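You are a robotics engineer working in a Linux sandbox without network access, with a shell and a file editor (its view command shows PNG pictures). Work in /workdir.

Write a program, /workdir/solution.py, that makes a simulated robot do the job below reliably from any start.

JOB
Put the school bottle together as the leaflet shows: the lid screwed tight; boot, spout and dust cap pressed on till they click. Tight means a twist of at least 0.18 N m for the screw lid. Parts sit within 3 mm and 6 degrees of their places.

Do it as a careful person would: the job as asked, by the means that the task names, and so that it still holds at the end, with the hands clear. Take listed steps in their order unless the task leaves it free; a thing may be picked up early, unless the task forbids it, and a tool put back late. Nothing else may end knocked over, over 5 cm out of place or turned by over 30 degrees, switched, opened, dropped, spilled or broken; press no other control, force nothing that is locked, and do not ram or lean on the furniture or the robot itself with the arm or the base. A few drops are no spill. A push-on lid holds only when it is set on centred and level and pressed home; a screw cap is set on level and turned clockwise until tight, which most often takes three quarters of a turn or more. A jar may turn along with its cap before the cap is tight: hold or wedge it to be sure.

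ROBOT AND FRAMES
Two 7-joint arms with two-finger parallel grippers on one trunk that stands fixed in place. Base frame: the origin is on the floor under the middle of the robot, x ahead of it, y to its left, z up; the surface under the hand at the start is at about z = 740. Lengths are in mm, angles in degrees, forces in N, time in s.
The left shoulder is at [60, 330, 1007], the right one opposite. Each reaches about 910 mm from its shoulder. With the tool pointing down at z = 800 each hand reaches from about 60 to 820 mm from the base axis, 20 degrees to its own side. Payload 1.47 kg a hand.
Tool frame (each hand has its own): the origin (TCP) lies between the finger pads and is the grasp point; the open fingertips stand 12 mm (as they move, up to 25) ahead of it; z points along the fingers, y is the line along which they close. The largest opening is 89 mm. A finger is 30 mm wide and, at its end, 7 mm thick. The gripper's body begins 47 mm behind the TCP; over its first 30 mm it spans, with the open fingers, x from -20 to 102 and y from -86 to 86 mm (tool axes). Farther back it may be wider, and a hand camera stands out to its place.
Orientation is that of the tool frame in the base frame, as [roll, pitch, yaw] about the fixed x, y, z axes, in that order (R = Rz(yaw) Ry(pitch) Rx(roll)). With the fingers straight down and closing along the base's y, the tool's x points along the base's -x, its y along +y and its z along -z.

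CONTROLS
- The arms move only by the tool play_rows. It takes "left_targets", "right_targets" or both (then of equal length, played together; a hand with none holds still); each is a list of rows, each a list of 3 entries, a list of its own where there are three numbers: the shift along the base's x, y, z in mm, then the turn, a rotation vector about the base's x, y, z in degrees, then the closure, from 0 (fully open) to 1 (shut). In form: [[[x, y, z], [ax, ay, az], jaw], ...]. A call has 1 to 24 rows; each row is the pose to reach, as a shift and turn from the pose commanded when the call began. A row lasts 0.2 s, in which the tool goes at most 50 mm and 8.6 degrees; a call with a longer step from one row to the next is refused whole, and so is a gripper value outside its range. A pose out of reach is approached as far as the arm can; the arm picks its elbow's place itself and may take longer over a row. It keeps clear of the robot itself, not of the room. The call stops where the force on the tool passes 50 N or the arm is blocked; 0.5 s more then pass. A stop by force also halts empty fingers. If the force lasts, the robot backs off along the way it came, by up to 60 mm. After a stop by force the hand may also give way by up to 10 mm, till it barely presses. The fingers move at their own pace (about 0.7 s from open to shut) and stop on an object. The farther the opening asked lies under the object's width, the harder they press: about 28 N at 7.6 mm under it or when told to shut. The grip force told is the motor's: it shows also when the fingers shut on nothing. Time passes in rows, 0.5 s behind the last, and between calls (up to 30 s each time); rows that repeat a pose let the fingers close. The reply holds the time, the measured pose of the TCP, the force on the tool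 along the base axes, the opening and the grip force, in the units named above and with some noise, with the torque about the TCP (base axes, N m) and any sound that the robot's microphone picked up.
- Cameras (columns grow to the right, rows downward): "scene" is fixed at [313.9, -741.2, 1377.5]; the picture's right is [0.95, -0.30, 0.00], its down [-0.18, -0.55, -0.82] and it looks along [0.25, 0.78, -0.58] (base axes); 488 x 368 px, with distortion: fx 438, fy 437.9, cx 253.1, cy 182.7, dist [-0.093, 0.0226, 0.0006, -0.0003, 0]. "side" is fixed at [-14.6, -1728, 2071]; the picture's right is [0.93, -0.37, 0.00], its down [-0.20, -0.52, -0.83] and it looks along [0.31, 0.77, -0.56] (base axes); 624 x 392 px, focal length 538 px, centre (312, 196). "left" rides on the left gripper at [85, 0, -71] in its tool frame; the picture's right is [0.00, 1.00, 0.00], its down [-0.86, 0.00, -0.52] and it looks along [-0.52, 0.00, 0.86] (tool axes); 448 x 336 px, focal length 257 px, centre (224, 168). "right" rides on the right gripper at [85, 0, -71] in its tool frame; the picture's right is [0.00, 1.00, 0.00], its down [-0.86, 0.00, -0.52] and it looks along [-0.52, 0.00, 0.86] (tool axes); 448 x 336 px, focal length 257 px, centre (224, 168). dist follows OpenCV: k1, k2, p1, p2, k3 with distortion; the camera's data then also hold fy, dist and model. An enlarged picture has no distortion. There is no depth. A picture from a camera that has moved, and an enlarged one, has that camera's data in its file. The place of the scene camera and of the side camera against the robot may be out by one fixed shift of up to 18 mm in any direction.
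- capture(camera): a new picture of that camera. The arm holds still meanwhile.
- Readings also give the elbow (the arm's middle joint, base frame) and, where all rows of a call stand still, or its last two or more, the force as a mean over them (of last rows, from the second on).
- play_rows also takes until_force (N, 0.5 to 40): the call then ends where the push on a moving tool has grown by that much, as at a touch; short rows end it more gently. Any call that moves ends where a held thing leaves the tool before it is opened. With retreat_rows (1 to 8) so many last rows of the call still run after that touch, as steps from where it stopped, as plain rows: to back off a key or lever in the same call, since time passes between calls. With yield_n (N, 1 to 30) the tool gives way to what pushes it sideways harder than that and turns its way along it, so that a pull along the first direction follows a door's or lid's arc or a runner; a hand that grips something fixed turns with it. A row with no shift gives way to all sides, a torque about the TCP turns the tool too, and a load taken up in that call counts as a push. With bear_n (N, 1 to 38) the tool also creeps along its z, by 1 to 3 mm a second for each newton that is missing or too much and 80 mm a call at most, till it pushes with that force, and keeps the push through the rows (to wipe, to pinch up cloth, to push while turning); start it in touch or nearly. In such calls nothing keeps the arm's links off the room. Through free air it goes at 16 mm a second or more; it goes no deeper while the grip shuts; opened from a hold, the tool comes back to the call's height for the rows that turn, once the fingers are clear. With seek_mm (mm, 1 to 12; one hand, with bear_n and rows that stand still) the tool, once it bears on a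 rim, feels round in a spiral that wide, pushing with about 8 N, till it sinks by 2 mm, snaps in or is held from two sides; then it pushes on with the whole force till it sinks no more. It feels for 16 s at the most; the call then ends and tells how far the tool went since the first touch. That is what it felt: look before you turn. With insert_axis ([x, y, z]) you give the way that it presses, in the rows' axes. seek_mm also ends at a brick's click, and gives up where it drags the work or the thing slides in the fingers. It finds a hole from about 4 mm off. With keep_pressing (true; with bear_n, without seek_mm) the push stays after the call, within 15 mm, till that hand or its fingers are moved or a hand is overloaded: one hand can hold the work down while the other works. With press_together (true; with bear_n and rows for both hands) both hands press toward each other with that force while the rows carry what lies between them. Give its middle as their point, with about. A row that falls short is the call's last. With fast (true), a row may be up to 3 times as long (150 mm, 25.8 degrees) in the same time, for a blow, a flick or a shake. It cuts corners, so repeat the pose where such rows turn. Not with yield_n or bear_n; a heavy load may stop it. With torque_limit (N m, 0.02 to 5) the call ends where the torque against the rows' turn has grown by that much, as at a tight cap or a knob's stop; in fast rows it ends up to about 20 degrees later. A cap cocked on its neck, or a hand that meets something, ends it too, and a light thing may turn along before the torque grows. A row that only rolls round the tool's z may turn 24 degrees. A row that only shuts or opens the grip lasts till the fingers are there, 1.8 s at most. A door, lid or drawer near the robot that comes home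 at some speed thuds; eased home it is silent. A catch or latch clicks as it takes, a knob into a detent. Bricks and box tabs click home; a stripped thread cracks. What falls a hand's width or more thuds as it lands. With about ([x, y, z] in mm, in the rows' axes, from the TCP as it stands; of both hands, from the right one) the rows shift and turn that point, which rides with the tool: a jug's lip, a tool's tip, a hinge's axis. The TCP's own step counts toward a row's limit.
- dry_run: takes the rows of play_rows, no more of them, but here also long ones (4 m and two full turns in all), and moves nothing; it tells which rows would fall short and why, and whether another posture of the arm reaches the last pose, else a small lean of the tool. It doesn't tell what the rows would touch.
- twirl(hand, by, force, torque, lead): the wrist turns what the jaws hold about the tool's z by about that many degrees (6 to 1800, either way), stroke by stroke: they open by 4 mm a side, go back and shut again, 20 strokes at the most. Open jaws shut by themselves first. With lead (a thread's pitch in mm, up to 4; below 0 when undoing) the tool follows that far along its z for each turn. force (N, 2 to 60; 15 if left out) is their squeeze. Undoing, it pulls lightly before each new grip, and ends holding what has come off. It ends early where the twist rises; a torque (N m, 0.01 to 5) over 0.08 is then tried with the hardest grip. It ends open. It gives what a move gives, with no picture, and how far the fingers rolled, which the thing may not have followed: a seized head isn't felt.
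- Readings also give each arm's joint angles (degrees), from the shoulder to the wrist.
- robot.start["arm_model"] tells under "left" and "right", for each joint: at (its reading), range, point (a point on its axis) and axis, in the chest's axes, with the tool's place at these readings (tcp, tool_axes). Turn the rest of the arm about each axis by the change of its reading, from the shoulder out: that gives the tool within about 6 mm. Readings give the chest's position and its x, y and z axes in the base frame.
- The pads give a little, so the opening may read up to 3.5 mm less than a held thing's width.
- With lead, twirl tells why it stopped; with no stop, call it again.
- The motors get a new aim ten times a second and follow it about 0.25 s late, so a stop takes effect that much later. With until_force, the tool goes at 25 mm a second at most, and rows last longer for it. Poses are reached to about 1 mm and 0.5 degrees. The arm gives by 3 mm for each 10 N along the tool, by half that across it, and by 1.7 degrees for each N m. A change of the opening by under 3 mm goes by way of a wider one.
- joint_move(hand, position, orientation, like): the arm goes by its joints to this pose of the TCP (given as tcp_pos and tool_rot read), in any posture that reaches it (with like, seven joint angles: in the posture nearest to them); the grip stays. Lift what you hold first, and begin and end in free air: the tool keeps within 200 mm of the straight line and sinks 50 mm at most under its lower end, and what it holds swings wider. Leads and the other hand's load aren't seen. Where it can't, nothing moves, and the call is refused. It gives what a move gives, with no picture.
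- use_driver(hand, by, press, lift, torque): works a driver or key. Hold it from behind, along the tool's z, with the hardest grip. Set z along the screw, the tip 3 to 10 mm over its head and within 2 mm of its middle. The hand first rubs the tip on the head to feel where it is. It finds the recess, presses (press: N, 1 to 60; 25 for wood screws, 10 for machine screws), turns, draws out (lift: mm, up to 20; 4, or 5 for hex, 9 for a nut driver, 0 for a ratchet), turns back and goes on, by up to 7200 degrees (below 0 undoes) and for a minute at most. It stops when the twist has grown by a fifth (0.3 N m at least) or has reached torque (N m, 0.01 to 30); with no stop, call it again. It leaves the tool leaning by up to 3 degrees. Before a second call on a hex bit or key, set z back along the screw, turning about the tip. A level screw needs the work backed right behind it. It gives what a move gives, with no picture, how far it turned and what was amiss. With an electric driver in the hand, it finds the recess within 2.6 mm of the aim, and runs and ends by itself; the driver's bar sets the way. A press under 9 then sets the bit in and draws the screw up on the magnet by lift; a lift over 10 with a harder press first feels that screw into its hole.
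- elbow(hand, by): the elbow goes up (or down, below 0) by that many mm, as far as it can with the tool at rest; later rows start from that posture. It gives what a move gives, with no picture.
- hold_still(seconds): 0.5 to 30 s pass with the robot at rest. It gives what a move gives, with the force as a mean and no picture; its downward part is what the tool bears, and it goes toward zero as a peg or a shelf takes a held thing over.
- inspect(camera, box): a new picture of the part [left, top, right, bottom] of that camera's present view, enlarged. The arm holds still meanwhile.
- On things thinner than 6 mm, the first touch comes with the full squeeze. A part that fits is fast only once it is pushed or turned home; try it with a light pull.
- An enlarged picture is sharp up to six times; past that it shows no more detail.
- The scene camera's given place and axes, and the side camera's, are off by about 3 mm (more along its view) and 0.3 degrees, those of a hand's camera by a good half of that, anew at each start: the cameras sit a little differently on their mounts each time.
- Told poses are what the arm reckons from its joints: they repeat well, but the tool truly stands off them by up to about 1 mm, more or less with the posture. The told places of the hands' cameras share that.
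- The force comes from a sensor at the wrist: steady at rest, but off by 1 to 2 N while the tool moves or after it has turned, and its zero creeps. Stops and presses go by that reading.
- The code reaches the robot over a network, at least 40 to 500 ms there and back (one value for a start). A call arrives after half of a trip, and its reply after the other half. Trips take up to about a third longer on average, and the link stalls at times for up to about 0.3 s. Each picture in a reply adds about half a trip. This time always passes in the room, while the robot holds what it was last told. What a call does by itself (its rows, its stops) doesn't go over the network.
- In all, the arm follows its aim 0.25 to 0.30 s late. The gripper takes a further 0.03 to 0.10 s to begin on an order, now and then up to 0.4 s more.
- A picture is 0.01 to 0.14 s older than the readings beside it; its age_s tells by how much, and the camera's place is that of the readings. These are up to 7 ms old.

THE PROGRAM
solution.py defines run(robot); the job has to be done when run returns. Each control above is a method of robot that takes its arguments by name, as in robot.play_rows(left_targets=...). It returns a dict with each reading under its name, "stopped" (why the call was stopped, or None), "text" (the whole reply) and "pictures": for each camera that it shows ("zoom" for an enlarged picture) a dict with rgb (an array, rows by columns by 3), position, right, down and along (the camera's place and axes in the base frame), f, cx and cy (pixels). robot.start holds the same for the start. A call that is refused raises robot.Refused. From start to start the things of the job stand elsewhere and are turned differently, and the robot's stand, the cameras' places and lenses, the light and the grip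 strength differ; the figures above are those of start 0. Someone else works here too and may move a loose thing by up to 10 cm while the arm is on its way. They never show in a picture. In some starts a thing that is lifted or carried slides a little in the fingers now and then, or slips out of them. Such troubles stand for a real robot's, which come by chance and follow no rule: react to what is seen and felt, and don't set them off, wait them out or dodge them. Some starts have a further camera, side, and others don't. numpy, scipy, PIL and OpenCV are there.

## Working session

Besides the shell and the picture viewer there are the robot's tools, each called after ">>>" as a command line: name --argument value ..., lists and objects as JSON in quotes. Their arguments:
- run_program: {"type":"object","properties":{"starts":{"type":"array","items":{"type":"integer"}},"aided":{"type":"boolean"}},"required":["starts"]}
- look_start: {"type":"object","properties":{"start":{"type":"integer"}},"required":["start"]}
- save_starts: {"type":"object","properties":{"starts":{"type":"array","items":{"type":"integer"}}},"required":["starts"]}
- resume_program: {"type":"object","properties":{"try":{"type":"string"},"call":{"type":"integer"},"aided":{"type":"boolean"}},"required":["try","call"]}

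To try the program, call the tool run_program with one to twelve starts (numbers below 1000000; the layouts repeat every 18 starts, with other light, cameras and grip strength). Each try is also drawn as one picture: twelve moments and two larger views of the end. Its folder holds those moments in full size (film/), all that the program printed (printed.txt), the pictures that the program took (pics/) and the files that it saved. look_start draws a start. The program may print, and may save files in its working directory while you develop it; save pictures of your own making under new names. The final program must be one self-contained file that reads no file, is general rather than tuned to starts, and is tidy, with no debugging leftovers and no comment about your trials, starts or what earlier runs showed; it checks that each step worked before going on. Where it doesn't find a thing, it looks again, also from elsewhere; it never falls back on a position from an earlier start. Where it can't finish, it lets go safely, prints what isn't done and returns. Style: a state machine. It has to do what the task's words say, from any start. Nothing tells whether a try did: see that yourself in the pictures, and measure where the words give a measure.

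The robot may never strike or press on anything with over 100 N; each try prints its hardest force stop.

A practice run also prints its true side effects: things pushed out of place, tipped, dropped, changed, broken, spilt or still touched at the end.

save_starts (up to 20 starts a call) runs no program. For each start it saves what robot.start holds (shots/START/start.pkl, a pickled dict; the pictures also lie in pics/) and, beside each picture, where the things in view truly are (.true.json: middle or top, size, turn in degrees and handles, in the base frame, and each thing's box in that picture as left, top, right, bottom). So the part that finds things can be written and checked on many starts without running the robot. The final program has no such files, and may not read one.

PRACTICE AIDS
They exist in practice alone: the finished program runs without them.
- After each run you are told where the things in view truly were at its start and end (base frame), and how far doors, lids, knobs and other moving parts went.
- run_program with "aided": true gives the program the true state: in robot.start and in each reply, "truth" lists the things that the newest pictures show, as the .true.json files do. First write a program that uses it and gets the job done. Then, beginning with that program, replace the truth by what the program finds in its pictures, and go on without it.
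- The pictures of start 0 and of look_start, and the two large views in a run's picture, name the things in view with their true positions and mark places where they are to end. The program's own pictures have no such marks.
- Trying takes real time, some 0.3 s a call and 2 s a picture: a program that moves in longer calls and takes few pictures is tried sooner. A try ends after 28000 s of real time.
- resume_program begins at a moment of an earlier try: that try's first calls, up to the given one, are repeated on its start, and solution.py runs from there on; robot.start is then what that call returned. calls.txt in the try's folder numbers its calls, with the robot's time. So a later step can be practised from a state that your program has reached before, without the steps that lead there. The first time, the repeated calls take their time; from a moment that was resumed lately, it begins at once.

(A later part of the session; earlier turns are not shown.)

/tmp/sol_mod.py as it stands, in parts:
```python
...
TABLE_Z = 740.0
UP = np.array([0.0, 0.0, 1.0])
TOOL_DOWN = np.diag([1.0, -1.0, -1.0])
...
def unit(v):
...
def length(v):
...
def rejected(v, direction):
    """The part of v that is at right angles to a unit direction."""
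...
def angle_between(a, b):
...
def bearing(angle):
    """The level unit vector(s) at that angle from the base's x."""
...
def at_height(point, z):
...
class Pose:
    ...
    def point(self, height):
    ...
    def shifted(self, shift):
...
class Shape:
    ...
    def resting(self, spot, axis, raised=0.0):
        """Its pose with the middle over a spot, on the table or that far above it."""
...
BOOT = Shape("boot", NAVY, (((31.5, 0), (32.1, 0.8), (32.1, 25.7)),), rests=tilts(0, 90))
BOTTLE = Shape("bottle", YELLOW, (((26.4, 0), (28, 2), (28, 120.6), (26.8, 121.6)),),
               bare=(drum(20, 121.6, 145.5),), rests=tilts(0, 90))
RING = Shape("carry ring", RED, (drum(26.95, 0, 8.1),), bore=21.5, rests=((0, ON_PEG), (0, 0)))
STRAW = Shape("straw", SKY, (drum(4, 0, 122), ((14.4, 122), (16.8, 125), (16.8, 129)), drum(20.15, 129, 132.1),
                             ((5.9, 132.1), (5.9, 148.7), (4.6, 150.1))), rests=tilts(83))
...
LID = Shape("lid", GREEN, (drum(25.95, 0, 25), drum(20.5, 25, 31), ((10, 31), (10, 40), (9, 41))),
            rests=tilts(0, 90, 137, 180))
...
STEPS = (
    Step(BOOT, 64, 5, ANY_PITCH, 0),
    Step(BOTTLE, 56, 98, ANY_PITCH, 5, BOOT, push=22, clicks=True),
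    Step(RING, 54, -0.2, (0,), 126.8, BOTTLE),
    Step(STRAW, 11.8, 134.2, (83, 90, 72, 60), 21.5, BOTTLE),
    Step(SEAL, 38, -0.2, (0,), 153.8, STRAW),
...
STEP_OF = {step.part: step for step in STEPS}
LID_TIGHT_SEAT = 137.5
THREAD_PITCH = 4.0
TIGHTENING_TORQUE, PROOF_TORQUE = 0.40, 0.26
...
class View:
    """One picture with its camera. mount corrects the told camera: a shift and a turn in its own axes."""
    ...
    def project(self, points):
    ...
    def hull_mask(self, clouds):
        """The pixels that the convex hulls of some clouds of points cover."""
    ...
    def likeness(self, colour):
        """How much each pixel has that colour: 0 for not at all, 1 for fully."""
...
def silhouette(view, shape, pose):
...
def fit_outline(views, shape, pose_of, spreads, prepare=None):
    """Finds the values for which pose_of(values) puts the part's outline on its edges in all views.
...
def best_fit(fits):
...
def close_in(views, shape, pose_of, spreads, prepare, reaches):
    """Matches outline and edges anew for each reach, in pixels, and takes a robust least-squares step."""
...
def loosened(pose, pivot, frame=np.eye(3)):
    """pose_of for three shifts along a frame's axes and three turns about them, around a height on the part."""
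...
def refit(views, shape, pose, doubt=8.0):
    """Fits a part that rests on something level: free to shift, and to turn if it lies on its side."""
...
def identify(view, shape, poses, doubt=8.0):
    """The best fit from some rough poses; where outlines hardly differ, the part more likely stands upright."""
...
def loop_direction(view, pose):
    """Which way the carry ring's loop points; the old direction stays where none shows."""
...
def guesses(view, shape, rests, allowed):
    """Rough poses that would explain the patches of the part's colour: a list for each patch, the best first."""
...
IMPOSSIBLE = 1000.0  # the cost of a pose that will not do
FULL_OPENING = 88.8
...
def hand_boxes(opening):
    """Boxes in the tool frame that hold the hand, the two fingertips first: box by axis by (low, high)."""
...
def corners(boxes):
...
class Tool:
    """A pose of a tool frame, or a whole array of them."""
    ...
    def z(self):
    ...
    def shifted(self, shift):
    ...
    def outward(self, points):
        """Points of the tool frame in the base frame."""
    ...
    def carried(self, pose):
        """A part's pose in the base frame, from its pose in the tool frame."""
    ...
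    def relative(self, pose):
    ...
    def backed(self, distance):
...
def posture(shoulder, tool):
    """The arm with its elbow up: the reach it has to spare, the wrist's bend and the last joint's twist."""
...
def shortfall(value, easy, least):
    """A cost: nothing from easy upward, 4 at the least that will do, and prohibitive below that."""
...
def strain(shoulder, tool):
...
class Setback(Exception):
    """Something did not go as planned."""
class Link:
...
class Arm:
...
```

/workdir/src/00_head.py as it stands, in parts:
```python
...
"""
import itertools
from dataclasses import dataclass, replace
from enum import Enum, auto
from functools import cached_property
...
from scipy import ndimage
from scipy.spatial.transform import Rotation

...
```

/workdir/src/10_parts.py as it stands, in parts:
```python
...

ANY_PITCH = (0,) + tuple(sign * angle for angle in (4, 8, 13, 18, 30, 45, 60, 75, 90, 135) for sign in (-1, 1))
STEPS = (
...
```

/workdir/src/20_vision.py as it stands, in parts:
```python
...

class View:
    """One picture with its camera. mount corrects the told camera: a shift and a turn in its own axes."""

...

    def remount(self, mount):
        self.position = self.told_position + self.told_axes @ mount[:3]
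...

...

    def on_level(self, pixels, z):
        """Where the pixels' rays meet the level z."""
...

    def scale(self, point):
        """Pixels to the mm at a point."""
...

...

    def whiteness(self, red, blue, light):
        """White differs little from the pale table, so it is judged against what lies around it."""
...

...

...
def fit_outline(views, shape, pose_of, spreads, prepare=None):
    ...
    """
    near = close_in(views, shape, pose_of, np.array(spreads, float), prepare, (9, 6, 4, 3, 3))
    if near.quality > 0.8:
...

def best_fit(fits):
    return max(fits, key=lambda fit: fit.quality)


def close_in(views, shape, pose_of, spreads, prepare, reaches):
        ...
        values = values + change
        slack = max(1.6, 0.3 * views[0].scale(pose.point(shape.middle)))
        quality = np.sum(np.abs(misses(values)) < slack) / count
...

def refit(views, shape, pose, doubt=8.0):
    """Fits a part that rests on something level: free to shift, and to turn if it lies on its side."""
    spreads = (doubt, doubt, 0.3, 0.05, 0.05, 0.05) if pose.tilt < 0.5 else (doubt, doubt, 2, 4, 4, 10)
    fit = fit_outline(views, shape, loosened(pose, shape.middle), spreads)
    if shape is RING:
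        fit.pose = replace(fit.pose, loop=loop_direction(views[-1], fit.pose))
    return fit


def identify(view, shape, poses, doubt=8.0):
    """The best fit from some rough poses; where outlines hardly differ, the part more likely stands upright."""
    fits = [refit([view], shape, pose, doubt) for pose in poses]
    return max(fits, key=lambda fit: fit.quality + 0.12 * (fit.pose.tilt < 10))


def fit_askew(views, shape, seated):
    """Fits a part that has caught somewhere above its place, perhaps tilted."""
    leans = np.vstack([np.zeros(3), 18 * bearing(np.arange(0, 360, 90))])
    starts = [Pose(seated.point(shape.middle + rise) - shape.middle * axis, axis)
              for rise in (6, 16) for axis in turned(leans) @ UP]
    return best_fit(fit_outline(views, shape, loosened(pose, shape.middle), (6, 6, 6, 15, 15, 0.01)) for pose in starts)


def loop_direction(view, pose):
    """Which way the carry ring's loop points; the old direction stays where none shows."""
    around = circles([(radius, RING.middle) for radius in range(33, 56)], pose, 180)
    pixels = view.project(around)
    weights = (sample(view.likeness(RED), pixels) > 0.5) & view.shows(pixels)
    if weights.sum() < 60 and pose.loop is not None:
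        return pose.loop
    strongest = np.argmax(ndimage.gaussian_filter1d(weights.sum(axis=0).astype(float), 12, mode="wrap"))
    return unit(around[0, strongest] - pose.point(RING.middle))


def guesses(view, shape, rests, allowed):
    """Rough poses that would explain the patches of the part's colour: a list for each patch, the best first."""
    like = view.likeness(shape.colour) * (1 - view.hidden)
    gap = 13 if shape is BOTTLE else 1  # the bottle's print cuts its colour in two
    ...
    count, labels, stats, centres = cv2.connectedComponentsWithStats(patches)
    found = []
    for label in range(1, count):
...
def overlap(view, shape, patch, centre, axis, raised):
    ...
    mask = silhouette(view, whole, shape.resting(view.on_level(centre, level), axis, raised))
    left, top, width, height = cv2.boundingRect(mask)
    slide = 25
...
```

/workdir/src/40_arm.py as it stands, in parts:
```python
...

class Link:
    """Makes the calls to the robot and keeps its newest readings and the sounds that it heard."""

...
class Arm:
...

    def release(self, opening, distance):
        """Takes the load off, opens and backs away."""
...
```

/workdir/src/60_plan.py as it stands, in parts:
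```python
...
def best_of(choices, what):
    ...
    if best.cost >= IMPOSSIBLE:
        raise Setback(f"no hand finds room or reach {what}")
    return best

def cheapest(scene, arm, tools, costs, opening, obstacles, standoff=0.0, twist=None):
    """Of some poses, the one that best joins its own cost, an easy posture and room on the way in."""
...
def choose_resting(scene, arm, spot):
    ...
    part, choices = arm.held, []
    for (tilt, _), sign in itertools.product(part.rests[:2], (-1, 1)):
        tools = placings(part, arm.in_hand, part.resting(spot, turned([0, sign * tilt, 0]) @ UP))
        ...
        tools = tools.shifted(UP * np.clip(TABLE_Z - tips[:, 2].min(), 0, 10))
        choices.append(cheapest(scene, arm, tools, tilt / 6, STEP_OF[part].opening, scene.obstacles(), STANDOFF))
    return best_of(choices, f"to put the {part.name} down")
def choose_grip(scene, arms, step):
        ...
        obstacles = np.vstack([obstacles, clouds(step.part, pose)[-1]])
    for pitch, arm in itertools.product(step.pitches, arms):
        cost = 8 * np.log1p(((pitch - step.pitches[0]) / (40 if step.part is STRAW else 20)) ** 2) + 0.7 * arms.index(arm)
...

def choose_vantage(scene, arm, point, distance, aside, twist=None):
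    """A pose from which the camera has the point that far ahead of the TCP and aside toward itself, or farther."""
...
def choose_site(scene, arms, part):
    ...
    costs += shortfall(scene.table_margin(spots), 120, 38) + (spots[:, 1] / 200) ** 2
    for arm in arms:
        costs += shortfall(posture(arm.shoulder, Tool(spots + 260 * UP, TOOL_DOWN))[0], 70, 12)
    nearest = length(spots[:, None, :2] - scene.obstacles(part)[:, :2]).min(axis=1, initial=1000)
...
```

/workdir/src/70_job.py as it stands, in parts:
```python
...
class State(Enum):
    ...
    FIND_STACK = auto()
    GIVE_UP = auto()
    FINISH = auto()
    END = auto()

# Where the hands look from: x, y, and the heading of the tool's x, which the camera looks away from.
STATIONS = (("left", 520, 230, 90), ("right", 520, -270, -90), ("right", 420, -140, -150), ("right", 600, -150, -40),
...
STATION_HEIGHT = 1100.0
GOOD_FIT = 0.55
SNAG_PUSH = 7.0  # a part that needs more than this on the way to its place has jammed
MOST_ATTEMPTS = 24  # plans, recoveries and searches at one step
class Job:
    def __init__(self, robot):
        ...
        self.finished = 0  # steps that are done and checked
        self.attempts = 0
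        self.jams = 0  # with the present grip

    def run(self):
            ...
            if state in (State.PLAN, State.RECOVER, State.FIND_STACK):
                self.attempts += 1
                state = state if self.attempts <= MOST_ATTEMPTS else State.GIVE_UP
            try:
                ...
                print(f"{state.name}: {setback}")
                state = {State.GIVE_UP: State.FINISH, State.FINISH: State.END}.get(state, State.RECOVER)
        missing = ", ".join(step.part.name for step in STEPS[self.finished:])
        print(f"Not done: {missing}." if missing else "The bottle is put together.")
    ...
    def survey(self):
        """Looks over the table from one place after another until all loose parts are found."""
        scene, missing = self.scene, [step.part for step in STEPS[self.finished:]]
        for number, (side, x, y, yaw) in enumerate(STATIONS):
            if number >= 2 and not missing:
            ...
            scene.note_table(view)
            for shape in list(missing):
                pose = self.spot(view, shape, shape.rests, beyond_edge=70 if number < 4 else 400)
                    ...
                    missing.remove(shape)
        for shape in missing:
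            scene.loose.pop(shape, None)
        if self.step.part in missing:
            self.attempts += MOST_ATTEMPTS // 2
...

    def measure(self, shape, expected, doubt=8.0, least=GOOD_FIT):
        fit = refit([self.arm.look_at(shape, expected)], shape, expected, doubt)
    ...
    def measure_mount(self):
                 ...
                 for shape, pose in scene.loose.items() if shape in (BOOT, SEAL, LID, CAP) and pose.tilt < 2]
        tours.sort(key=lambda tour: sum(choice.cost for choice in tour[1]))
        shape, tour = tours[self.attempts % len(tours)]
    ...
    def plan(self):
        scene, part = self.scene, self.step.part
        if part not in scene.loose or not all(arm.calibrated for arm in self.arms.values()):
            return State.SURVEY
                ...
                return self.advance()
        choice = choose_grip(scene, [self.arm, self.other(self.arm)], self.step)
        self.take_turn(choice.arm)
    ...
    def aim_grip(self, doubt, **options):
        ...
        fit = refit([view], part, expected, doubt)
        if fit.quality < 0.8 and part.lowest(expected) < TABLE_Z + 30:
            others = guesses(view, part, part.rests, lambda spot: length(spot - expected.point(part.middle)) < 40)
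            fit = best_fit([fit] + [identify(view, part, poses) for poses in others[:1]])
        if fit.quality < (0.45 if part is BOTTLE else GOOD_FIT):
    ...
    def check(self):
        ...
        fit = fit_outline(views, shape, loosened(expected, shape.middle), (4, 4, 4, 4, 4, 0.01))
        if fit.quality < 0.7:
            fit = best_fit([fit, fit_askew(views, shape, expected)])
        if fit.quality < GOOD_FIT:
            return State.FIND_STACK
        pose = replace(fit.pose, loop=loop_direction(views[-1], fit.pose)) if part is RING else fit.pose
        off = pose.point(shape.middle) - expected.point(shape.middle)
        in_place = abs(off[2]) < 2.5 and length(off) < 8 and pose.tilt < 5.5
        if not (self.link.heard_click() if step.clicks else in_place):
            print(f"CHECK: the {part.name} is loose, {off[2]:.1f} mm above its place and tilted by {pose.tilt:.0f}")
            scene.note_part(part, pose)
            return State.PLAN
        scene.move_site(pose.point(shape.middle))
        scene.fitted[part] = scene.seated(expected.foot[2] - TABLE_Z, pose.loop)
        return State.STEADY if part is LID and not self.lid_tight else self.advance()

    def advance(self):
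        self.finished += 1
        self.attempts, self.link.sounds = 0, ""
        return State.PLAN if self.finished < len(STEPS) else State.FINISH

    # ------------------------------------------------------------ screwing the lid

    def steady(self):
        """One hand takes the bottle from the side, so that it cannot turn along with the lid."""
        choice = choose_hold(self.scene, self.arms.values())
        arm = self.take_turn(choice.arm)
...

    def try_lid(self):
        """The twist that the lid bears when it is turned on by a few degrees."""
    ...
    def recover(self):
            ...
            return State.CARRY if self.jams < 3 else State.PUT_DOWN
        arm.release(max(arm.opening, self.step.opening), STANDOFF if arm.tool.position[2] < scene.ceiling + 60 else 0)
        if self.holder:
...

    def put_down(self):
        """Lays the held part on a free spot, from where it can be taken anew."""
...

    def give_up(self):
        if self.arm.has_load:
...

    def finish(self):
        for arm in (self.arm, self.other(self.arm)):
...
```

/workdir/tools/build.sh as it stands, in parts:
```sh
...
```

View /workdir/view/a.png

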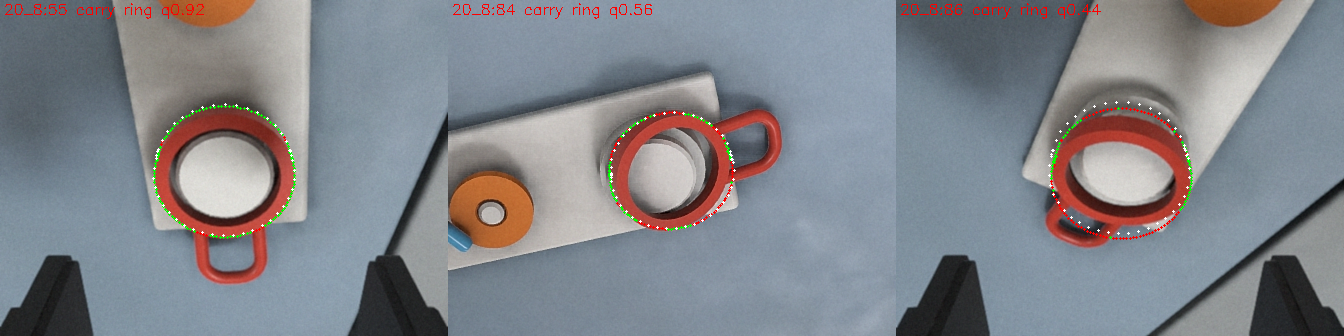

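```bash
cd /workdir/tools && cp -r ../src ../dev/src_v1 && cat ed.py t5.py ../dev/x1.py
```

```text
def sub(path, old, new):
    path='/workdir/src/'+{'H':'00_head','P':'10_parts','V':'20_vision','N':'30_hand','A':'40_arm','S':'50_scene','L':'60_plan','J':'70_job'}[path]+'.py' if len(path)==1 else path
    s=open(path).read()
    assert s.count(old)==1, (path, s.count(old), old)
    open(path,'w').write(s.replace(old,new))
def between(path, a, b, new):
    path='/workdir/src/'+{'H':'00_head','P':'10_parts','V':'20_vision','N':'30_hand','A':'40_arm','S':'50_scene','L':'60_plan','J':'70_job'}[path]+'.py'
    s=open(path).read()
    assert s.count(a)==1,(s.count(a),a)
    i=s.index(a); j=len(s) if b is None else s.index(b,i+1)
    open(path,'w').write(s[:i]+new+s[j:])
from S import *
import glob,pic,sys
from truth import truth
class FakeArm:
    def __init__(s,sign): s.sign=sign;s.side='left' if sign>0 else 'right';s.shoulder=np.array([60,330.*sign,1007]);s.twist=90*sign;s.opening=88
arms=[FakeArm(1),FakeArm(-1)]
def mk(d,tint=None):
    v=View(d[3],tint);t=Tool(d[4],d[5])
    v.hidden=v.hull_mask(t.outward(c) for c in corners(hand_boxes(d[6])[:6]+[-3,3]));return v
def load(f):
    T,D=pickle.load(open(f,'rb'));sc=Scene();V=[mk(d) for d in D if d[0]=='wide' and not d[2]]
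    for v in V: sc.note_table(v)
    for n,sh in SH.items():
        c=np.array(T[n]['centre'])
        if sh is STRAW:
            for v in V[::-1]:
                G=guesses(v,sh,lambda p:sc.could_be_at(sh,p))
                if G:break
            p=refit([v],sh,G[0][0]).pose;p=p.shifted(c-p.point(sh.middle))
        else:
            p=Pose(at_height(c,T[n]['foot_top_z'][0]),UP)
            if sh is RING:p=Pose(p.foot-14*bearing(T[n]['yaw']),UP,bearing(T[n]['yaw']))
        sc.note_part(sh,p)
        if not sc.could_be_at(sh,c):print('NOT ALLOWED',n)
    return sc,T
def dry(sc):
    sc.site=choose_site(sc,arms);out=f'site {sc.site[:2]} moved {length(sc.site-sc.loose[BOOT].foot):.0f} '
    for st in STEPS:
        if st.part is BOOT and length(sc.site-sc.loose[BOOT].foot)<3: sc.fitted[BOOT]=sc.loose.pop(BOOT);continue
        loop=None
        try:
            g=choose_grip(sc,arms,st);ih=g.tool.relative(sc.loose[st.part]);pl=choose_placing(sc,g.arm,st,ih)
            gap=sc.clearance(g.tool[None],st.opening,sc.obstacles(st.part))[0]
            out+=f'|{st.part.name[-4:]} {g.arm.side[0]} c{g.cost:.0f} b{np.degrees(np.arctan2(-ih.axis[0],-ih.axis[2])):.0f} g{gap:.0f} t{posture(g.arm.shoulder,g.tool)[2]:.0f}'
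            if st.part is STRAW: out+=f'>{posture(g.arm.shoulder,pl.tool)[2]:.0f} h{heading(pl.tool.z):.0f}'
            loop=pl.tool.carried(ih).loop
        except Setback as e: out+='| !!'+str(e)
        sc.loose.pop(st.part);sc.fitted[st.part]=sc.seated(st.seat,loop)
        if st.part is LID:
            try: h=choose_hold(sc,arms);out+=f'|hold {h.arm.side[0]} c{h.cost:.0f} h{heading(h.tool.z):.0f} z{h.tool.position[2]:.0f}'
            except Setback as e: out+='| !!'+str(e)
    return out
if __name__=='__main__':
  ims=[]
  for f in sorted(glob.glob('/workdir/runs/013*/survey.pkl')):
    sc,T=load(f);t0=time.time();ims.append(np.repeat(sc.seen_as_table[::-1,::-1,None].astype(np.uint8)*200+30,3,2))
    print(f[-13:-11],'wall',int(sc.wall_foot[0]),dry(sc),f'{time.time()-t0:.1f}s')
  sheet(ims,6,1.3)
def run(robot):
    job=Job(robot); 
    print(robot.start['arm_model']['right'])
    for side in ('right','left'):
        a=job.arms[side]
        def show(tag):
            print(tag,job.link.readings['clock'],a.tool.position,[int(q) for q in a.reading('joint angles')],a.reading('elbow'),'pred %.0f true %.0f'%(posture(a.shoulder,a.tool)[2],a.twist))
        def elbow():
            try:
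                r=job.link.call('elbow',hand=side,by=300);show('elbow');print([x for x in r['text'].split('\n') if not x.startswith(('left_','left j','right_','right j','chest','clock'))])
            except Setback as e: print(e)
        show('start')
        for p,yaw in (((520,270,1100),90),((500,100,950),-120),((600,0,900),120),((400,100,900),-140)):
            a.move(Tool(np.array(p,float)*[1,a.sign,1],turned(yaw*a.sign*UP)@TOOL_DOWN));show('move');elbow()
        job.park(a);show('park');elbow()
```

```bash
cd /workdir/tools && ls ../runs/*/survey.pkl | wc -l && nproc && cat > t5.py <<'E'
from S import *
import glob,sys,copy,collections
from multiprocessing import Pool
class FakeArm:
    def __init__(s,sign): s.sign=sign;s.side='left' if sign>0 else 'right';s.shoulder=np.array([60,330.*sign,1007]);s.twist=90*sign;s.opening=88
arms=[FakeArm(1),FakeArm(-1)]
def mk(d,tint=None):
    v=View(d[3],tint);t=Tool(d[4],d[5])
    v.hidden=v.hull_mask(t.outward(c) for c in corners(hand_boxes(d[6])[:6]+[-3,3]));return v
def load(f):
    T,D=pickle.load(open(f,'rb'));sc=Scene();V=[mk(d) for d in D if d[0]=='wide' and not d[2]]
    for v in V: sc.note_table(v)
    for n,sh in SH.items():
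        c=np.array(T[n]['centre'])
        if sh is STRAW:
            for v in V[::-1]:
                G=guesses(v,sh,sh.rests,lambda p:sc.could_be_at(sh,p,70))
                if G:break
            p=refit([v],sh,G[0][0]).pose;p=p.shifted(c-p.point(sh.middle))
        else:
            p=Pose(at_height(c,T[n]['foot_top_z'][0]),UP)
            if sh is RING:p=Pose(p.foot-14*bearing(T[n]['yaw']),UP,bearing(T[n]['yaw']))
        sc.note_part(sh,p)
    return sc,T
def shift(sc,rng,shape,stack):
    for _ in range(100):
        d=rng.uniform(60,100)*bearing(rng.uniform(0,360))
        pts=(surface(BOOT,sc.fitted[BOOT]) if stack else surface(shape,sc.loose[shape]))+d
        ob=sc.obstacles(*(sc.fitted if stack else [shape]))
        if sc.table_margin(pts).min()>5 and length(pts[:,None,:2]-ob[:,:2]).min()>8: return d
    return np.zeros(3)
def dry(sc,rng,when,stack):
    sc.site=choose_site(sc,arms,BOOT);out=[]
    for k,st in enumerate(STEPS):
        if k==when:
            d=shift(sc,rng,st.part,stack)
            if stack: sc.move_site(sc.site+d)
            else: sc.loose[st.part]=sc.loose[st.part].shifted(d)
        if st.part is BOOT and length(sc.site-sc.loose[BOOT].foot)<3: sc.fitted[BOOT]=sc.loose.pop(BOOT);continue
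        loop=None
        if k>=when and (stack or k==when):
          try:
            g=choose_grip(sc,arms,st);ih=g.tool.relative(sc.loose[st.part]);pl=choose_placing(sc,g.arm,st,ih)
            if pl.cost>=NEW_GRIP_COST: out.append(f'regrip {st.part.name}'+('' if min(choose_placing(sc,a,st,ih).cost for a in arms)<40 else ' NOPLACE'))
            loop=pl.tool.carried(ih).loop
          except Setback as e: out.append('!! '+st.part.name)
        sc.loose.pop(st.part);sc.fitted[st.part]=sc.seated(st.seat,loop)
        if st.part is LID and stack and k>=when:
            try: h=choose_hold(sc,arms)
            except Setback as e: out.append('!! hold');continue
            a=arms[1-arms.index(h.arm)]
            if cheapest(sc,a,grips_around(sc.fitted[LID],st.width,st.grip_low,0),0.0,st.opening,sc.obstacles(*sc.fitted),twist=60).cost>=IMPOSSIBLE: out.append('!! screw')
    return out
def one(f):
    sc0,T=load(f);rng=np.random.default_rng(1);res=[]
    for stack in (1,0):
        c=collections.Counter()
        for i in range(10):
            sc=copy.copy(sc0);sc.loose=dict(sc0.loose);sc.fitted={}
            c.update(dry(sc,rng,1 if stack else rng.choice([1,3,5,6,7]),stack))
        res.append(dict(c))
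    return f.split('/')[-2],res
if __name__=='__main__':
    with Pool(4) as p:
        for r in p.map(one,sorted(glob.glob('/workdir/runs/*/survey.pkl'))): print(*r)
E
time OMP_NUM_THREADS=1 python3 t5.py
```

```text
12
2
013_start36 [{'!! sealing ring': 1}, {}]
013_start37 [{'!! carry ring': 3}, {'!! straw': 1}]
013_start38 [{}, {}]
013_start39 [{}, {}]
013_start40 [{'!! sealing ring': 1}, {}]
013_start41 [{}, {}]
013_start42 [{}, {}]
013_start43 [{}, {}]
013_start44 [{'!! screw': 1}, {}]
013_start45 [{'regrip sealing ring NOPLACE': 2}, {}]
013_start46 [{'!! screw': 5}, {'!! straw': 1}]
013_start47 [{}, {}]
real	2m6.645s
user	3m59.057s
sys	0m6.959s
```

```bash
cd /workdir/tools && cat > /tmp/e.py <<'E'
from ed import *
# ---- vision
between('V','    near = close_in(views','def best_fit','''    fit = close_in(views, shape, pose_of, np.array(spreads, float), prepare, (9, 6, 4, 3, 3))
    if fit.quality < SURE_FIT:
        wide = close_in(views, shape, pose_of, np.array(spreads, float), prepare, (30, 20, 12, 7, 4, 3, 3))
        fit = best_fit([fit, wide])
    if shape is RING:
        fit.pose = replace(fit.pose, loop=loop_direction(views[-1], fit.pose))
    return fit


''')
sub('V','''    return max(fits, key=lambda fit: fit.quality)
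''','''    """Where outlines hardly differ, the part more likely stands upright."""
    return max(fits, key=lambda fit: fit.quality + 0.12 * (fit.pose.tilt < 10))
''')
sub('V','''class View:
''','''GOOD_FIT, SURE_FIT = 0.55, 0.8  # shares of a part's outline that are found in their place


class View:
''')
sub('J','GOOD_FIT = 0.55\n','')
sub('V','slack = max(1.6, 0.3 * views[0]','slack = max(1.6, 0.45 * views[0]')
between('V','def refit(','def loop_direction','''def refit(views, shape, pose, doubt=8.0):
    """Fits a part that rests on something level: free to shift, and to turn unless it stands on an end."""
    on_end = length(pose.axis[:2]) < 0.01
    spreads = (doubt, doubt, 0.3, 0.05, 0.05, 0.05) if on_end else (doubt, doubt, 2, 4, 4, 10)
    return fit_outline(views, shape, loosened(pose, shape.middle), spreads)


def fit_askew(views, shape, point, most_tilt):
    """Fits a part that has caught on something near a point and may lean any way."""
    count = int(60 + shape.span ** 2 / 12)
    rises = np.linspace(1, -1, count)
    axes = bearing(137.5 * np.arange(count)) * np.sqrt(1 - rises[:, None] ** 2) + np.outer(rises, UP)
    patches = [view.patches(shape).astype(np.float32) for view in views]
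    starts = []
    for axis in axes[angle_between(axes, UP) <= most_tilt]:
        pose = Pose(point - shape.middle * axis, axis)
        pixels = [view.project(point) + slide_onto(patch, silhouette(view, shape, pose), 80)[0]
                  for view, patch in zip(views, patches)]
        pose = pose.shifted(triangulate(views, pixels) - point)
        cover = sum(np.sum((patch - 0.5) * silhouette(view, shape, pose)) for view, patch in zip(views, patches))
        starts.append((cover, pose))
    poses = [Pose(point - shape.middle * UP, UP)] + [pose for _, pose in sorted(starts, key=lambda pair: -pair[0])[:6]]
    return best_fit(fit_outline(views, shape, loosened(pose, shape.middle), (6, 6, 6, 15, 15, 15)) for pose in poses)


def triangulate(views, pixels):
    """The point that comes nearest to the rays of one pixel in each view."""
    rays = [unit(view.rays(pixel)) for view, pixel in zip(views, pixels)]
    sideways = [np.eye(3) - np.outer(ray, ray) for ray in rays]
    return np.linalg.pinv(sum(sideways)) @ sum(matrix @ view.position for matrix, view in zip(sideways, views))


''')
between('V','    def on_level(self','    def scale','''    def rays(self, pixels):
        return (np.asarray(pixels, float) - self.centre) / self.focal @ self.axes[:, :2].T + self.axes[:, 2]

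    def on_level(self, pixels, z):
        """Where the pixels' rays meet the level z."""
        rays = self.rays(pixels)
        return self.position + rays * (z - self.position[2]) / np.minimum(rays[..., 2:], -1e-3)

''')
sub('V','''    def whiteness(self''','''    def patches(self, shape):
        """The pixels that have the part's colour."""
        gap = 13 if shape is BOTTLE else 1  # the bottle's print cuts its colour in two
        coloured = (self.likeness(shape.colour) > 0.5).astype(np.uint8) & (1 - self.hidden)
        return cv2.morphologyEx(coloured, cv2.MORPH_CLOSE, np.ones((gap, gap), np.uint8))

    def whiteness(self''')
between('V','    like = view.likeness(shape.colour) * (1','    found = []','''    count, labels, stats, centres = cv2.connectedComponentsWithStats(view.patches(shape))
''')
between('V','    left, top, width, height = cv2.boundingRect(mask)',None,'''    shift, common = slide_onto(patch, mask, 25)
    pose = shape.resting(view.on_level(centre + shift, level), axis, raised)
    return common / (mask.sum() + patch.sum() - common), pose


def slide_onto(patch, mask, reach):
    """The shift, in pixels, at which the mask covers most of the patch, and how many pixels that is."""
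    left, top, width, height = np.maximum(cv2.boundingRect(mask), [0, 0, 1, 1])
    window = np.pad(patch, reach)[top:top + height + 2 * reach, left:left + width + 2 * reach]
    common = cv2.matchTemplate(window, mask[top:top + height, left:left + width].astype(np.float32), cv2.TM_CCORR)
    rows, columns = np.nonzero(common >= 0.99 * common.max() - 0.1)
    return np.array([np.median(columns), np.median(rows)]) - reach, common.max()


''')
sub('P','75, 90, 135)','75, 90, 120)')
E
python3 /tmp/e.py 2>&1 || (cp /tmp/e.py . && python3 e.py)
cat > t10.py <<'E'
from F import *
v1,sh,p0,p1,sp,q,t=load('020_start8',84);v2=load('020_start8',86)[0]
t0=time.time();f=fit_askew(v1+v2,sh,p1.point(sh.middle)+[5,10,-10],90);print(f.quality,f.pose.point(4),f.pose.tilt,t['centre'],t['tilt'],time.time()-t0)
sheet([overlay(v,sh,f.pose) for v in v1+v2],2)
E
python3 t10.py
```

```text
Traceback (most recent call last):
  File "/tmp/e.py", line 1, in <module>
    from ed import *
ModuleNotFoundError: No module named 'ed'
0.8888888888888888 [ 480.3  -140.37  762.6 ] 20.22379674658168 [467.0, -143.0, 757.0] 20 1.0868184566497803
```

```bash
cd /workdir/tools && cat > e.py <<'E'
from ed import *
sub('A','''class Link:
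''','''class NoRoom(Setback):
    """No hand can get where it is needed."""


class Link:
''')
sub('L','raise Setback(f"no hand','raise NoRoom(f"no hand')
sub('L','part.rests[:2]','part.rests')
sub('L','tilt / 6','tilt / 3')
between('L','    for pitch, arm in itertools.product(step.pitches, arms):','def choose_vantage','''    shallower = min(0.4 * (step.part.height - step.grip_low), 5)
    for higher, pitch, arm in itertools.product((0, shallower), step.pitches, arms):
        cost = 8 * np.log1p(((pitch - step.pitches[0]) / (40 if step.part is STRAW else 20)) ** 2)
        cost += 0.7 * arms.index(arm) + 25 * (higher > 0)
        if cost < min(choice.cost for choice in choices):
            tools = grips_around(pose, step.width, step.grip_low + higher, pitch)
            costs = cost + 8 * tools.rotation[:, 2, 1] ** 2  # the fingers had best close along a level line
            grip = cheapest(scene, arm, tools, costs, step.opening, obstacles, STANDOFF)
            placing = choose_placing(scene, arm, step, grip.tool.relative(pose))
            choices.append(replace(grip, cost=grip.cost + min(placing.cost, NEW_GRIP_COST)))
    return best_of(choices, f"for the {step.part.name}")


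def side_grips(scene):
    """Grips on the standing bottle, with the camera below, that leave its top free."""
    return [grips_around(scene.fitted[BOTTLE], STEP_OF[BOTTLE].width, low, pitch)
            for pitch, low in ((65, 60), (65, 68), (70, 72))]


def off_own_side(arm, tools):
    return angle_between(rejected(tools.z, UP), bearing(-70 * arm.sign))


def choose_turning(scene, arm):
    step = STEP_OF[LID]
    tools = grips_around(scene.fitted[LID], step.width, step.grip_low, 0)
    return cheapest(scene, arm, tools, 0.0, step.opening, scene.obstacles(*scene.fitted), twist=60)


def choose_hold(scene, arms):
    """The hand and grip that steady the bottle while the other hand turns the lid."""
    choices = []
    for (arm, other), tools in itertools.product(itertools.permutations(arms), side_grips(scene)):
        costs = shortfall(-off_own_side(arm, tools), -15, -62) + choose_turning(scene, other).cost
        choices.append(cheapest(scene, arm, tools, costs, FULL_OPENING, scene.obstacles(BOTTLE), 1.5 * STANDOFF))
    return best_of(choices, "to steady the bottle")


def choose_slide(scene, arms, shift):
    """The hand and grip that move the whole stack by a level shift."""
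    others = scene.obstacles(*scene.fitted)
    passed = np.vstack([scene.obstacles(BOTTLE)] + [others - share * shift for share in (0.33, 0.67, 1)])
    choices = []
    for arm, tools in itertools.product(arms, side_grips(scene)):
        costs = off_own_side(arm, tools) / 30 + strain(arm.shoulder, tools.shifted(shift))
        choices.append(cheapest(scene, arm, tools, costs, FULL_OPENING, passed, 1.5 * STANDOFF))
    return best_of(choices, "to move the bottle")


def reach_at(arm, spots):
    """What the arm has to spare with its tool upright over a whole stack on these spots."""
    return posture(arm.shoulder, Tool(spots + 260 * UP, TOOL_DOWN))[0]


''')
between('L','    for arm in arms:\n        costs += shortfall(posture',None,'''    costs += sum(shortfall(reach_at(arm, spots), 70, 12) for arm in arms)
    obstacles = KDTree(scene.obstacles(part, *(scene.fitted if part is BOOT else ()))[:, :2])
    costs += shortfall(obstacles.query(spots[:, :2])[0] - part.span, 35, 5)
    for shape, pose in {**scene.loose, **dict(list(scene.fitted.items())[:1])}.items():
        if shape is not part:
            room = 150 if shape is STRAW else 130
            costs += shortfall(length(spots[:, :2] - pose.point(STEP_OF[shape].grip_low)[:2]), room, room - 42)
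    if part in scene.fitted:  # the stack goes there just above the table, so the way has to be free
        gaps = obstacles.query(np.linspace(scene.site, spots, 16)[..., :2])[0]
        costs += length(spots - scene.site) / 60 + 9 * IMPOSSIBLE * np.any(gaps < np.minimum(gaps[0], 42), axis=0)
    return spots[np.argmin(costs)]


''')
sub('H','from scipy.spatial.transform','from scipy.spatial import KDTree\nfrom scipy.spatial.transform')
# ---- job
sub('J','''    GIVE_UP = auto()
''','''    MAKE_ROOM = auto()
    GIVE_UP = auto()
    LET_GO = auto()
''')
sub('J','        self.attempts = 0\n','        self.attempts = [0] * len(STEPS)\n')
sub('J','''                self.attempts += 1
                state = state if self.attempts <= MOST_ATTEMPTS else State.GIVE_UP''','''                self.attempts[self.finished] += 1
                state = state if self.attempts[self.finished] <= MOST_ATTEMPTS else State.GIVE_UP''')
sub('J','''                state = {State.GIVE_UP: State.FINISH, State.FINISH: State.END}.get(state, State.RECOVER)
''','''                cramped = isinstance(setback, NoRoom) and state in (State.PLAN, State.STEADY)
                state = WAY_OUT.get(state, State.MAKE_ROOM if cramped else State.RECOVER)
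''')
sub('J','''# Where the hands look from''','''WAY_OUT = {State.GIVE_UP: State.LET_GO, State.LET_GO: State.FINISH, State.FINISH: State.END}

# Where the hands look from''')
between('J','            for shape in list(missing):','        for shape in missing:\n            scene.loose.pop','''            fits = {shape: self.spot(view, shape, shape.rests, 70 if number < 4 else 400) for shape in missing}
            if any(self.attempts) and fits.get(part) and fits[part].quality < SURE_FIT:
                fits[part] = self.examine(part, fits[part])
            for shape, fit in fits.items():
                if fit and fit.quality > GOOD_FIT:
                    scene.note_part(shape, fit.pose)
                    missing.remove(shape)
''')
sub('J','''        scene, missing = self.scene, [step.part for step in STEPS[self.finished:]]
''','''        scene, part, missing = self.scene, self.step.part, [step.part for step in STEPS[self.finished:]]
''')
between('J','        if self.step.part in missing:','    def measure(self','''        if part in missing:
            self.attempts[self.finished] += MOST_ATTEMPTS // 2
            raise Setback(f"the {part.name} is nowhere to be seen")
        return State.PLAN if all(arm.calibrated for arm in self.arms.values()) else State.CALIBRATE

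    def spot(self, view, shape, rests, beyond_edge=70):
        """The best fit, in an enlarged picture, of a part that is somewhere in a wide view."""
        def allowed(spot):
            return length((spot - view.position)[:2]) < 520 and self.scene.could_be_at(shape, spot, beyond_edge)

        fits = []
        for poses in guesses(view, shape, rests, allowed)[:3]:
            enlarged = self.arm.look_at(shape, poses[0], margin=20)
            fits.append(best_fit(refit([enlarged], shape, pose) for pose in poses))
            if fits[-1].quality > GOOD_FIT:
                return fits[-1]
        return best_fit(fits) if fits else None

    def examine(self, shape, doubtful):
        """Measures a part from two sides, however it lies."""
        point = doubtful.pose.point(shape.middle)
        tour = min(([choose_vantage(self.scene, arm, point, 60 + shape.span, 0, twist) for twist in (-60, 60)]
                    for arm in self.arms.values()), key=total_cost)
        if total_cost(tour) >= IMPOSSIBLE:
            return doubtful
        views = self.look_around(tour, shape, doubtful.pose, margin=30)
        resting, askew = refit(views, shape, doubtful.pose), fit_askew(views, shape, point, 90 if shape.bore else 180)
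        return resting if resting.quality > askew.quality - 0.12 else askew

    def look_around(self, tour, shape, pose, margin=10):
        arm, views = self.take_turn(tour[0].arm), []
        for choice in tour:
            self.go(best_of([choice], f"to look at the {shape.name}").tool)
            views.append(arm.look_at(shape, pose, margin))
        return views

''')
sub('L','''def cheapest(''','''def total_cost(choices):
    return sum(choice.cost for choice in choices)


def cheapest(''')
between('J','        tours.sort(key','        def remount','''        tours.sort(key=lambda pair: total_cost(pair[1]))
        shape, tour = tours[self.attempts[0] // 2 % len(tours)]
        views = self.look_around(tour, shape, scene.loose[shape])

''')
sub('J','''        if part not in scene.loose or not all''','''        if part in scene.fitted:
            return State.STEADY
        if part not in scene.loose or not all''')
sub('J','''        choice = choose_grip(''','''        if all(reach_at(arm, scene.site) < 12 for arm in self.arms.values()):
            raise NoRoom("the stack stands too far away")
        choice = choose_grip(''')
sub('J','''        if fit.quality < 0.8 and part.lowest''','''        if fit.quality < SURE_FIT and part.lowest''')
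sub('J','''            fit = best_fit([fit] + [identify(view, part, poses) for poses in others[:1]])''','''            fit = best_fit([fit] + [refit([view], part, pose) for poses in others[:1] for pose in poses])''')
between('J','''        if fit.quality < 0.7:
            fit = best_fit([fit, fit_askew''','    # ------------------------------------------------------------ screwing','''        if fit.quality < 0.7:
            fit = best_fit([fit, fit_askew(views, shape, expected.point(shape.middle + 8), 50)])
        if fit.quality < GOOD_FIT:
            return State.FIND_STACK
        off = fit.pose.point(shape.middle) - expected.point(shape.middle)
        lowest = LID_TIGHT_SEAT - step.seat if part is LID and not self.lid_tight else 0
        in_place = lowest - 2.5 < off[2] < 2.5 and length(off[:2]) < 8 and fit.pose.tilt < 5.5
        sits = self.link.heard_click() if step.clicks else in_place or self.lid_tight
        if not sits:
            print(f"CHECK: the {part.name} is loose, {off[2]:.1f} mm above its place, tilted by {fit.pose.tilt:.0f}")
            scene.note_part(part, fit.pose)
            return State.PLAN
        scene.move_site(fit.pose.point(shape.middle))
        scene.fitted[part] = scene.seated(expected.foot[2] - TABLE_Z, fit.pose.loop)
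        return State.PLAN if part is LID and not (self.lid_tight and in_place) else self.advance()

    def advance(self):
        self.finished += 1
        self.link.sounds = ""
        return State.PLAN if self.finished < len(STEPS) else State.FINISH

''')
between('J','''        choice = choose_hold(self.scene''','    def try_lid','''        self.take_bottle(choose_hold(self.scene, self.arms.values()))
        self.arm = self.other(self.holder)
        return State.SCREW

    def take_bottle(self, choice):
        arm, expected = self.take_turn(choice.arm), self.scene.fitted[BOTTLE]
        arm.open(FULL_OPENING)
        arm.travel(choice.tool.backed(1.5 * STANDOFF), self.scene.ceiling)
        if length(self.measure(BOTTLE, expected, least=0.3).foot - expected.foot) > 8:
            raise Setback("the bottle is not seen where it was")
        self.holder = arm
        arm.move(choice.tool, stride=5, until_force=8)
        arm.settle(choice.tool)
        arm.open(0)
        if not arm.grips(STEP_OF[BOTTLE].width):
            raise Setback("the hand has not got the bottle")

    def screw(self):
        """Screws the lid tight; one that has come tight above its seat is undone for a new try."""
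        arm, scene, step = self.arm, self.scene, self.step
        grip = choose_turning(scene, arm).tool
        arm.open(step.opening)
        arm.travel(arm.eased(grip.backed(STANDOFF)), scene.ceiling + 40)
        pose = self.measure(LID, scene.fitted[LID])
        grip = grip.shifted(at_height(pose.foot - scene.site, 0))
        scene.move_site(pose.foot)
        arm.move(grip.backed(45))
        arm.move(grip, stride=5, until_force=8)
        arm.settle(grip)
        if self.lid_tight:
            self.lid_tight = False
            arm.twirl(by=-540, force=40, lead=-THREAD_PITCH)
        else:
            self.tighten()
        arm.release(step.opening, STANDOFF)
        self.let_bottle_go()
        del scene.fitted[LID]
        return State.CHECK

    def tighten(self):
        for _ in range(3):
            if self.arm.twirl(by=720, torque=TIGHTENING_TORQUE, lead=THREAD_PITCH):
                break
        torque = self.try_lid()
        if torque < PROOF_TORQUE:
            raise Setback(f"the lid bears only {torque:.2f} N m")
        print(f"The lid bears {torque:.2f} N m.")
        self.lid_tight = True

''')
sub('A','''    def release(self''','''    def twirl(self, **options):
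        """True if the turning was stopped early."""
        reply = self.link.call("twirl", hand=self.side, **options)
        self.aim = self.tool
        return bool(reply["stopped"])

    def release(self''')
between('J','''        arm.release(max(arm.opening, self.step.opening)''','    def put_down','''        self.free_hands()
        scene.fitted.pop(part, None)
        return State.CHECK if scene.fitted and part not in scene.loose else State.FIND_STACK

    def free_hands(self):
        arm = self.arm
        low = arm.tool.position[2] < self.scene.ceiling + 60
        arm.release(max(arm.opening, self.step.opening), STANDOFF if low and arm is not self.holder else 0)
        if self.holder:
            self.let_bottle_go()

    def find_stack(self):
        """Finds the stack again; the part in work may be on it, in the hand or lying about."""
        arm, scene, old = self.arm, self.scene, self.scene.site
        found = self.search_stack() if scene.fitted else old
        if found is None:
            return State.PUT_DOWN if arm.held else State.SURVEY
        scene.move_site(found)
        if arm.held:
            return State.CARRY
        return State.CHECK if self.step.part not in scene.loose and length(scene.site - old) > 5 else State.SURVEY

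    def search_stack(self):
        steps = STEPS[:self.finished + (not self.arm.held)]
        top = at_height(self.scene.site, self.scene.stack_top)
        for point in top + 50 * bearing(np.array([60, 180, 300])):
            self.go(choose_vantage(self.scene, self.arm, point, 160, 60).tool)
            view = self.arm.look()
            for step in reversed(steps):
                fitted = self.scene.fitted.get(step.part)
                fit = self.spot(view, step.part, ((0, fitted.foot[2] - TABLE_Z if fitted else step.seat),))
                if fit and fit.quality > GOOD_FIT:
                    return fit.pose.foot
        print("FIND_STACK: the parts that are put together are not seen standing")
        return None

''')
between('J','    def give_up(self):','    def finish(self)','''    def make_room(self):
        """Takes the stack to a better place, as it stands in the way or out of reach."""
        scene, arms = self.scene, self.arms.values()
        if BOTTLE not in scene.fitted:
            scene.fitted, self.finished = {}, 0
            return State.SURVEY
        shift = choose_site(scene, arms, BOOT) - scene.site
        if length(shift) < 15:
            raise Setback("there is no better place for the bottle")
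        self.take_bottle(choose_slide(scene, arms, shift))
        for leg in (4 * UP, shift, -4 * UP):
            self.holder.move(self.holder.aim.shifted(leg), stride=5, until_force=15)
        scene.move_site(scene.site + shift)
        self.let_bottle_go()
        return State.PLAN

    def give_up(self):
        self.arm.aim = self.arm.tool
        if self.arm.has_load:
            self.put_down()
        return State.LET_GO

    def let_go(self):
        """Frees the hands; a part for which no spot was found is first lowered onto what is under it."""
        arm = self.arm
        if arm.has_load:
            drop = arm.held.lowest(arm.tool.carried(arm.in_hand)) - TABLE_Z
            with suppress(Setback):
                arm.move(arm.tool.shifted(-drop * UP), stride=5, until_force=4)
        self.free_hands()
        return State.FINISH

''')
sub('H','import itertools\n','import itertools\nfrom contextlib import suppress\n')
E
python3 e.py; grep -n "attempts\|identify" ../src/*.py | cut -c1-160
```

```text
../src/70_job.py:46:        self.attempts = [0] * len(STEPS)
../src/70_job.py:53:                self.attempts[self.finished] += 1
../src/70_job.py:54:                state = state if self.attempts[self.finished] <= MOST_ATTEMPTS else State.GIVE_UP
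../src/70_job.py:82:            if any(self.attempts) and fits.get(part) and fits[part].quality < SURE_FIT:
../src/70_job.py:91:            self.attempts[self.finished] += MOST_ATTEMPTS // 2
../src/70_job.py:147:        shape, tour = tours[self.attempts[0] // 2 % len(tours)]
```

```bash
cd /workdir && cat > dev/x2.py <<'E'

# ======== practice only: open the fingers on the way, once for each listed part
_DROP = {'bottle': 1, 'carry ring': 1, 'straw': 1, 'sealing ring': 1, 'lid': 1, 'spout': 1, 'dust cap': 1}
_follow0 = Arm.follow; _U = {}
def _follow(self, waypoints):
    name = self.held.name if self.held else None
    if _DROP.get(name):
        if 'rng' not in _U: _U['rng'] = np.random.default_rng(int(abs(sum(self.link.robot.start['pictures']['left']['rgb'].astype(int).ravel()[::97]))))
        if name not in _U: _U[name] = _U['rng'].uniform(-0.2, 1.35)
        u = _U[name]
        if u > 1: _U[name] = 1.0
        else:
            _DROP[name] -= 1
            n = int(np.ceil(max(u, 0) * len(waypoints)))
            if n: _follow0(self, waypoints[:n])
            print(f'[drop {name} {self.held.lowest(self.tool.carried(self.in_hand)) - TABLE_Z:.0f}]')
            self.open(self.opening + 12); self.move(self.aim.backed(5)); self.open(0)
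            raise Setback('dropped')
    _follow0(self, waypoints)
Arm.follow = _follow
E
tools/build.sh dev/x2.py
```

```text
1771 solution.py
```

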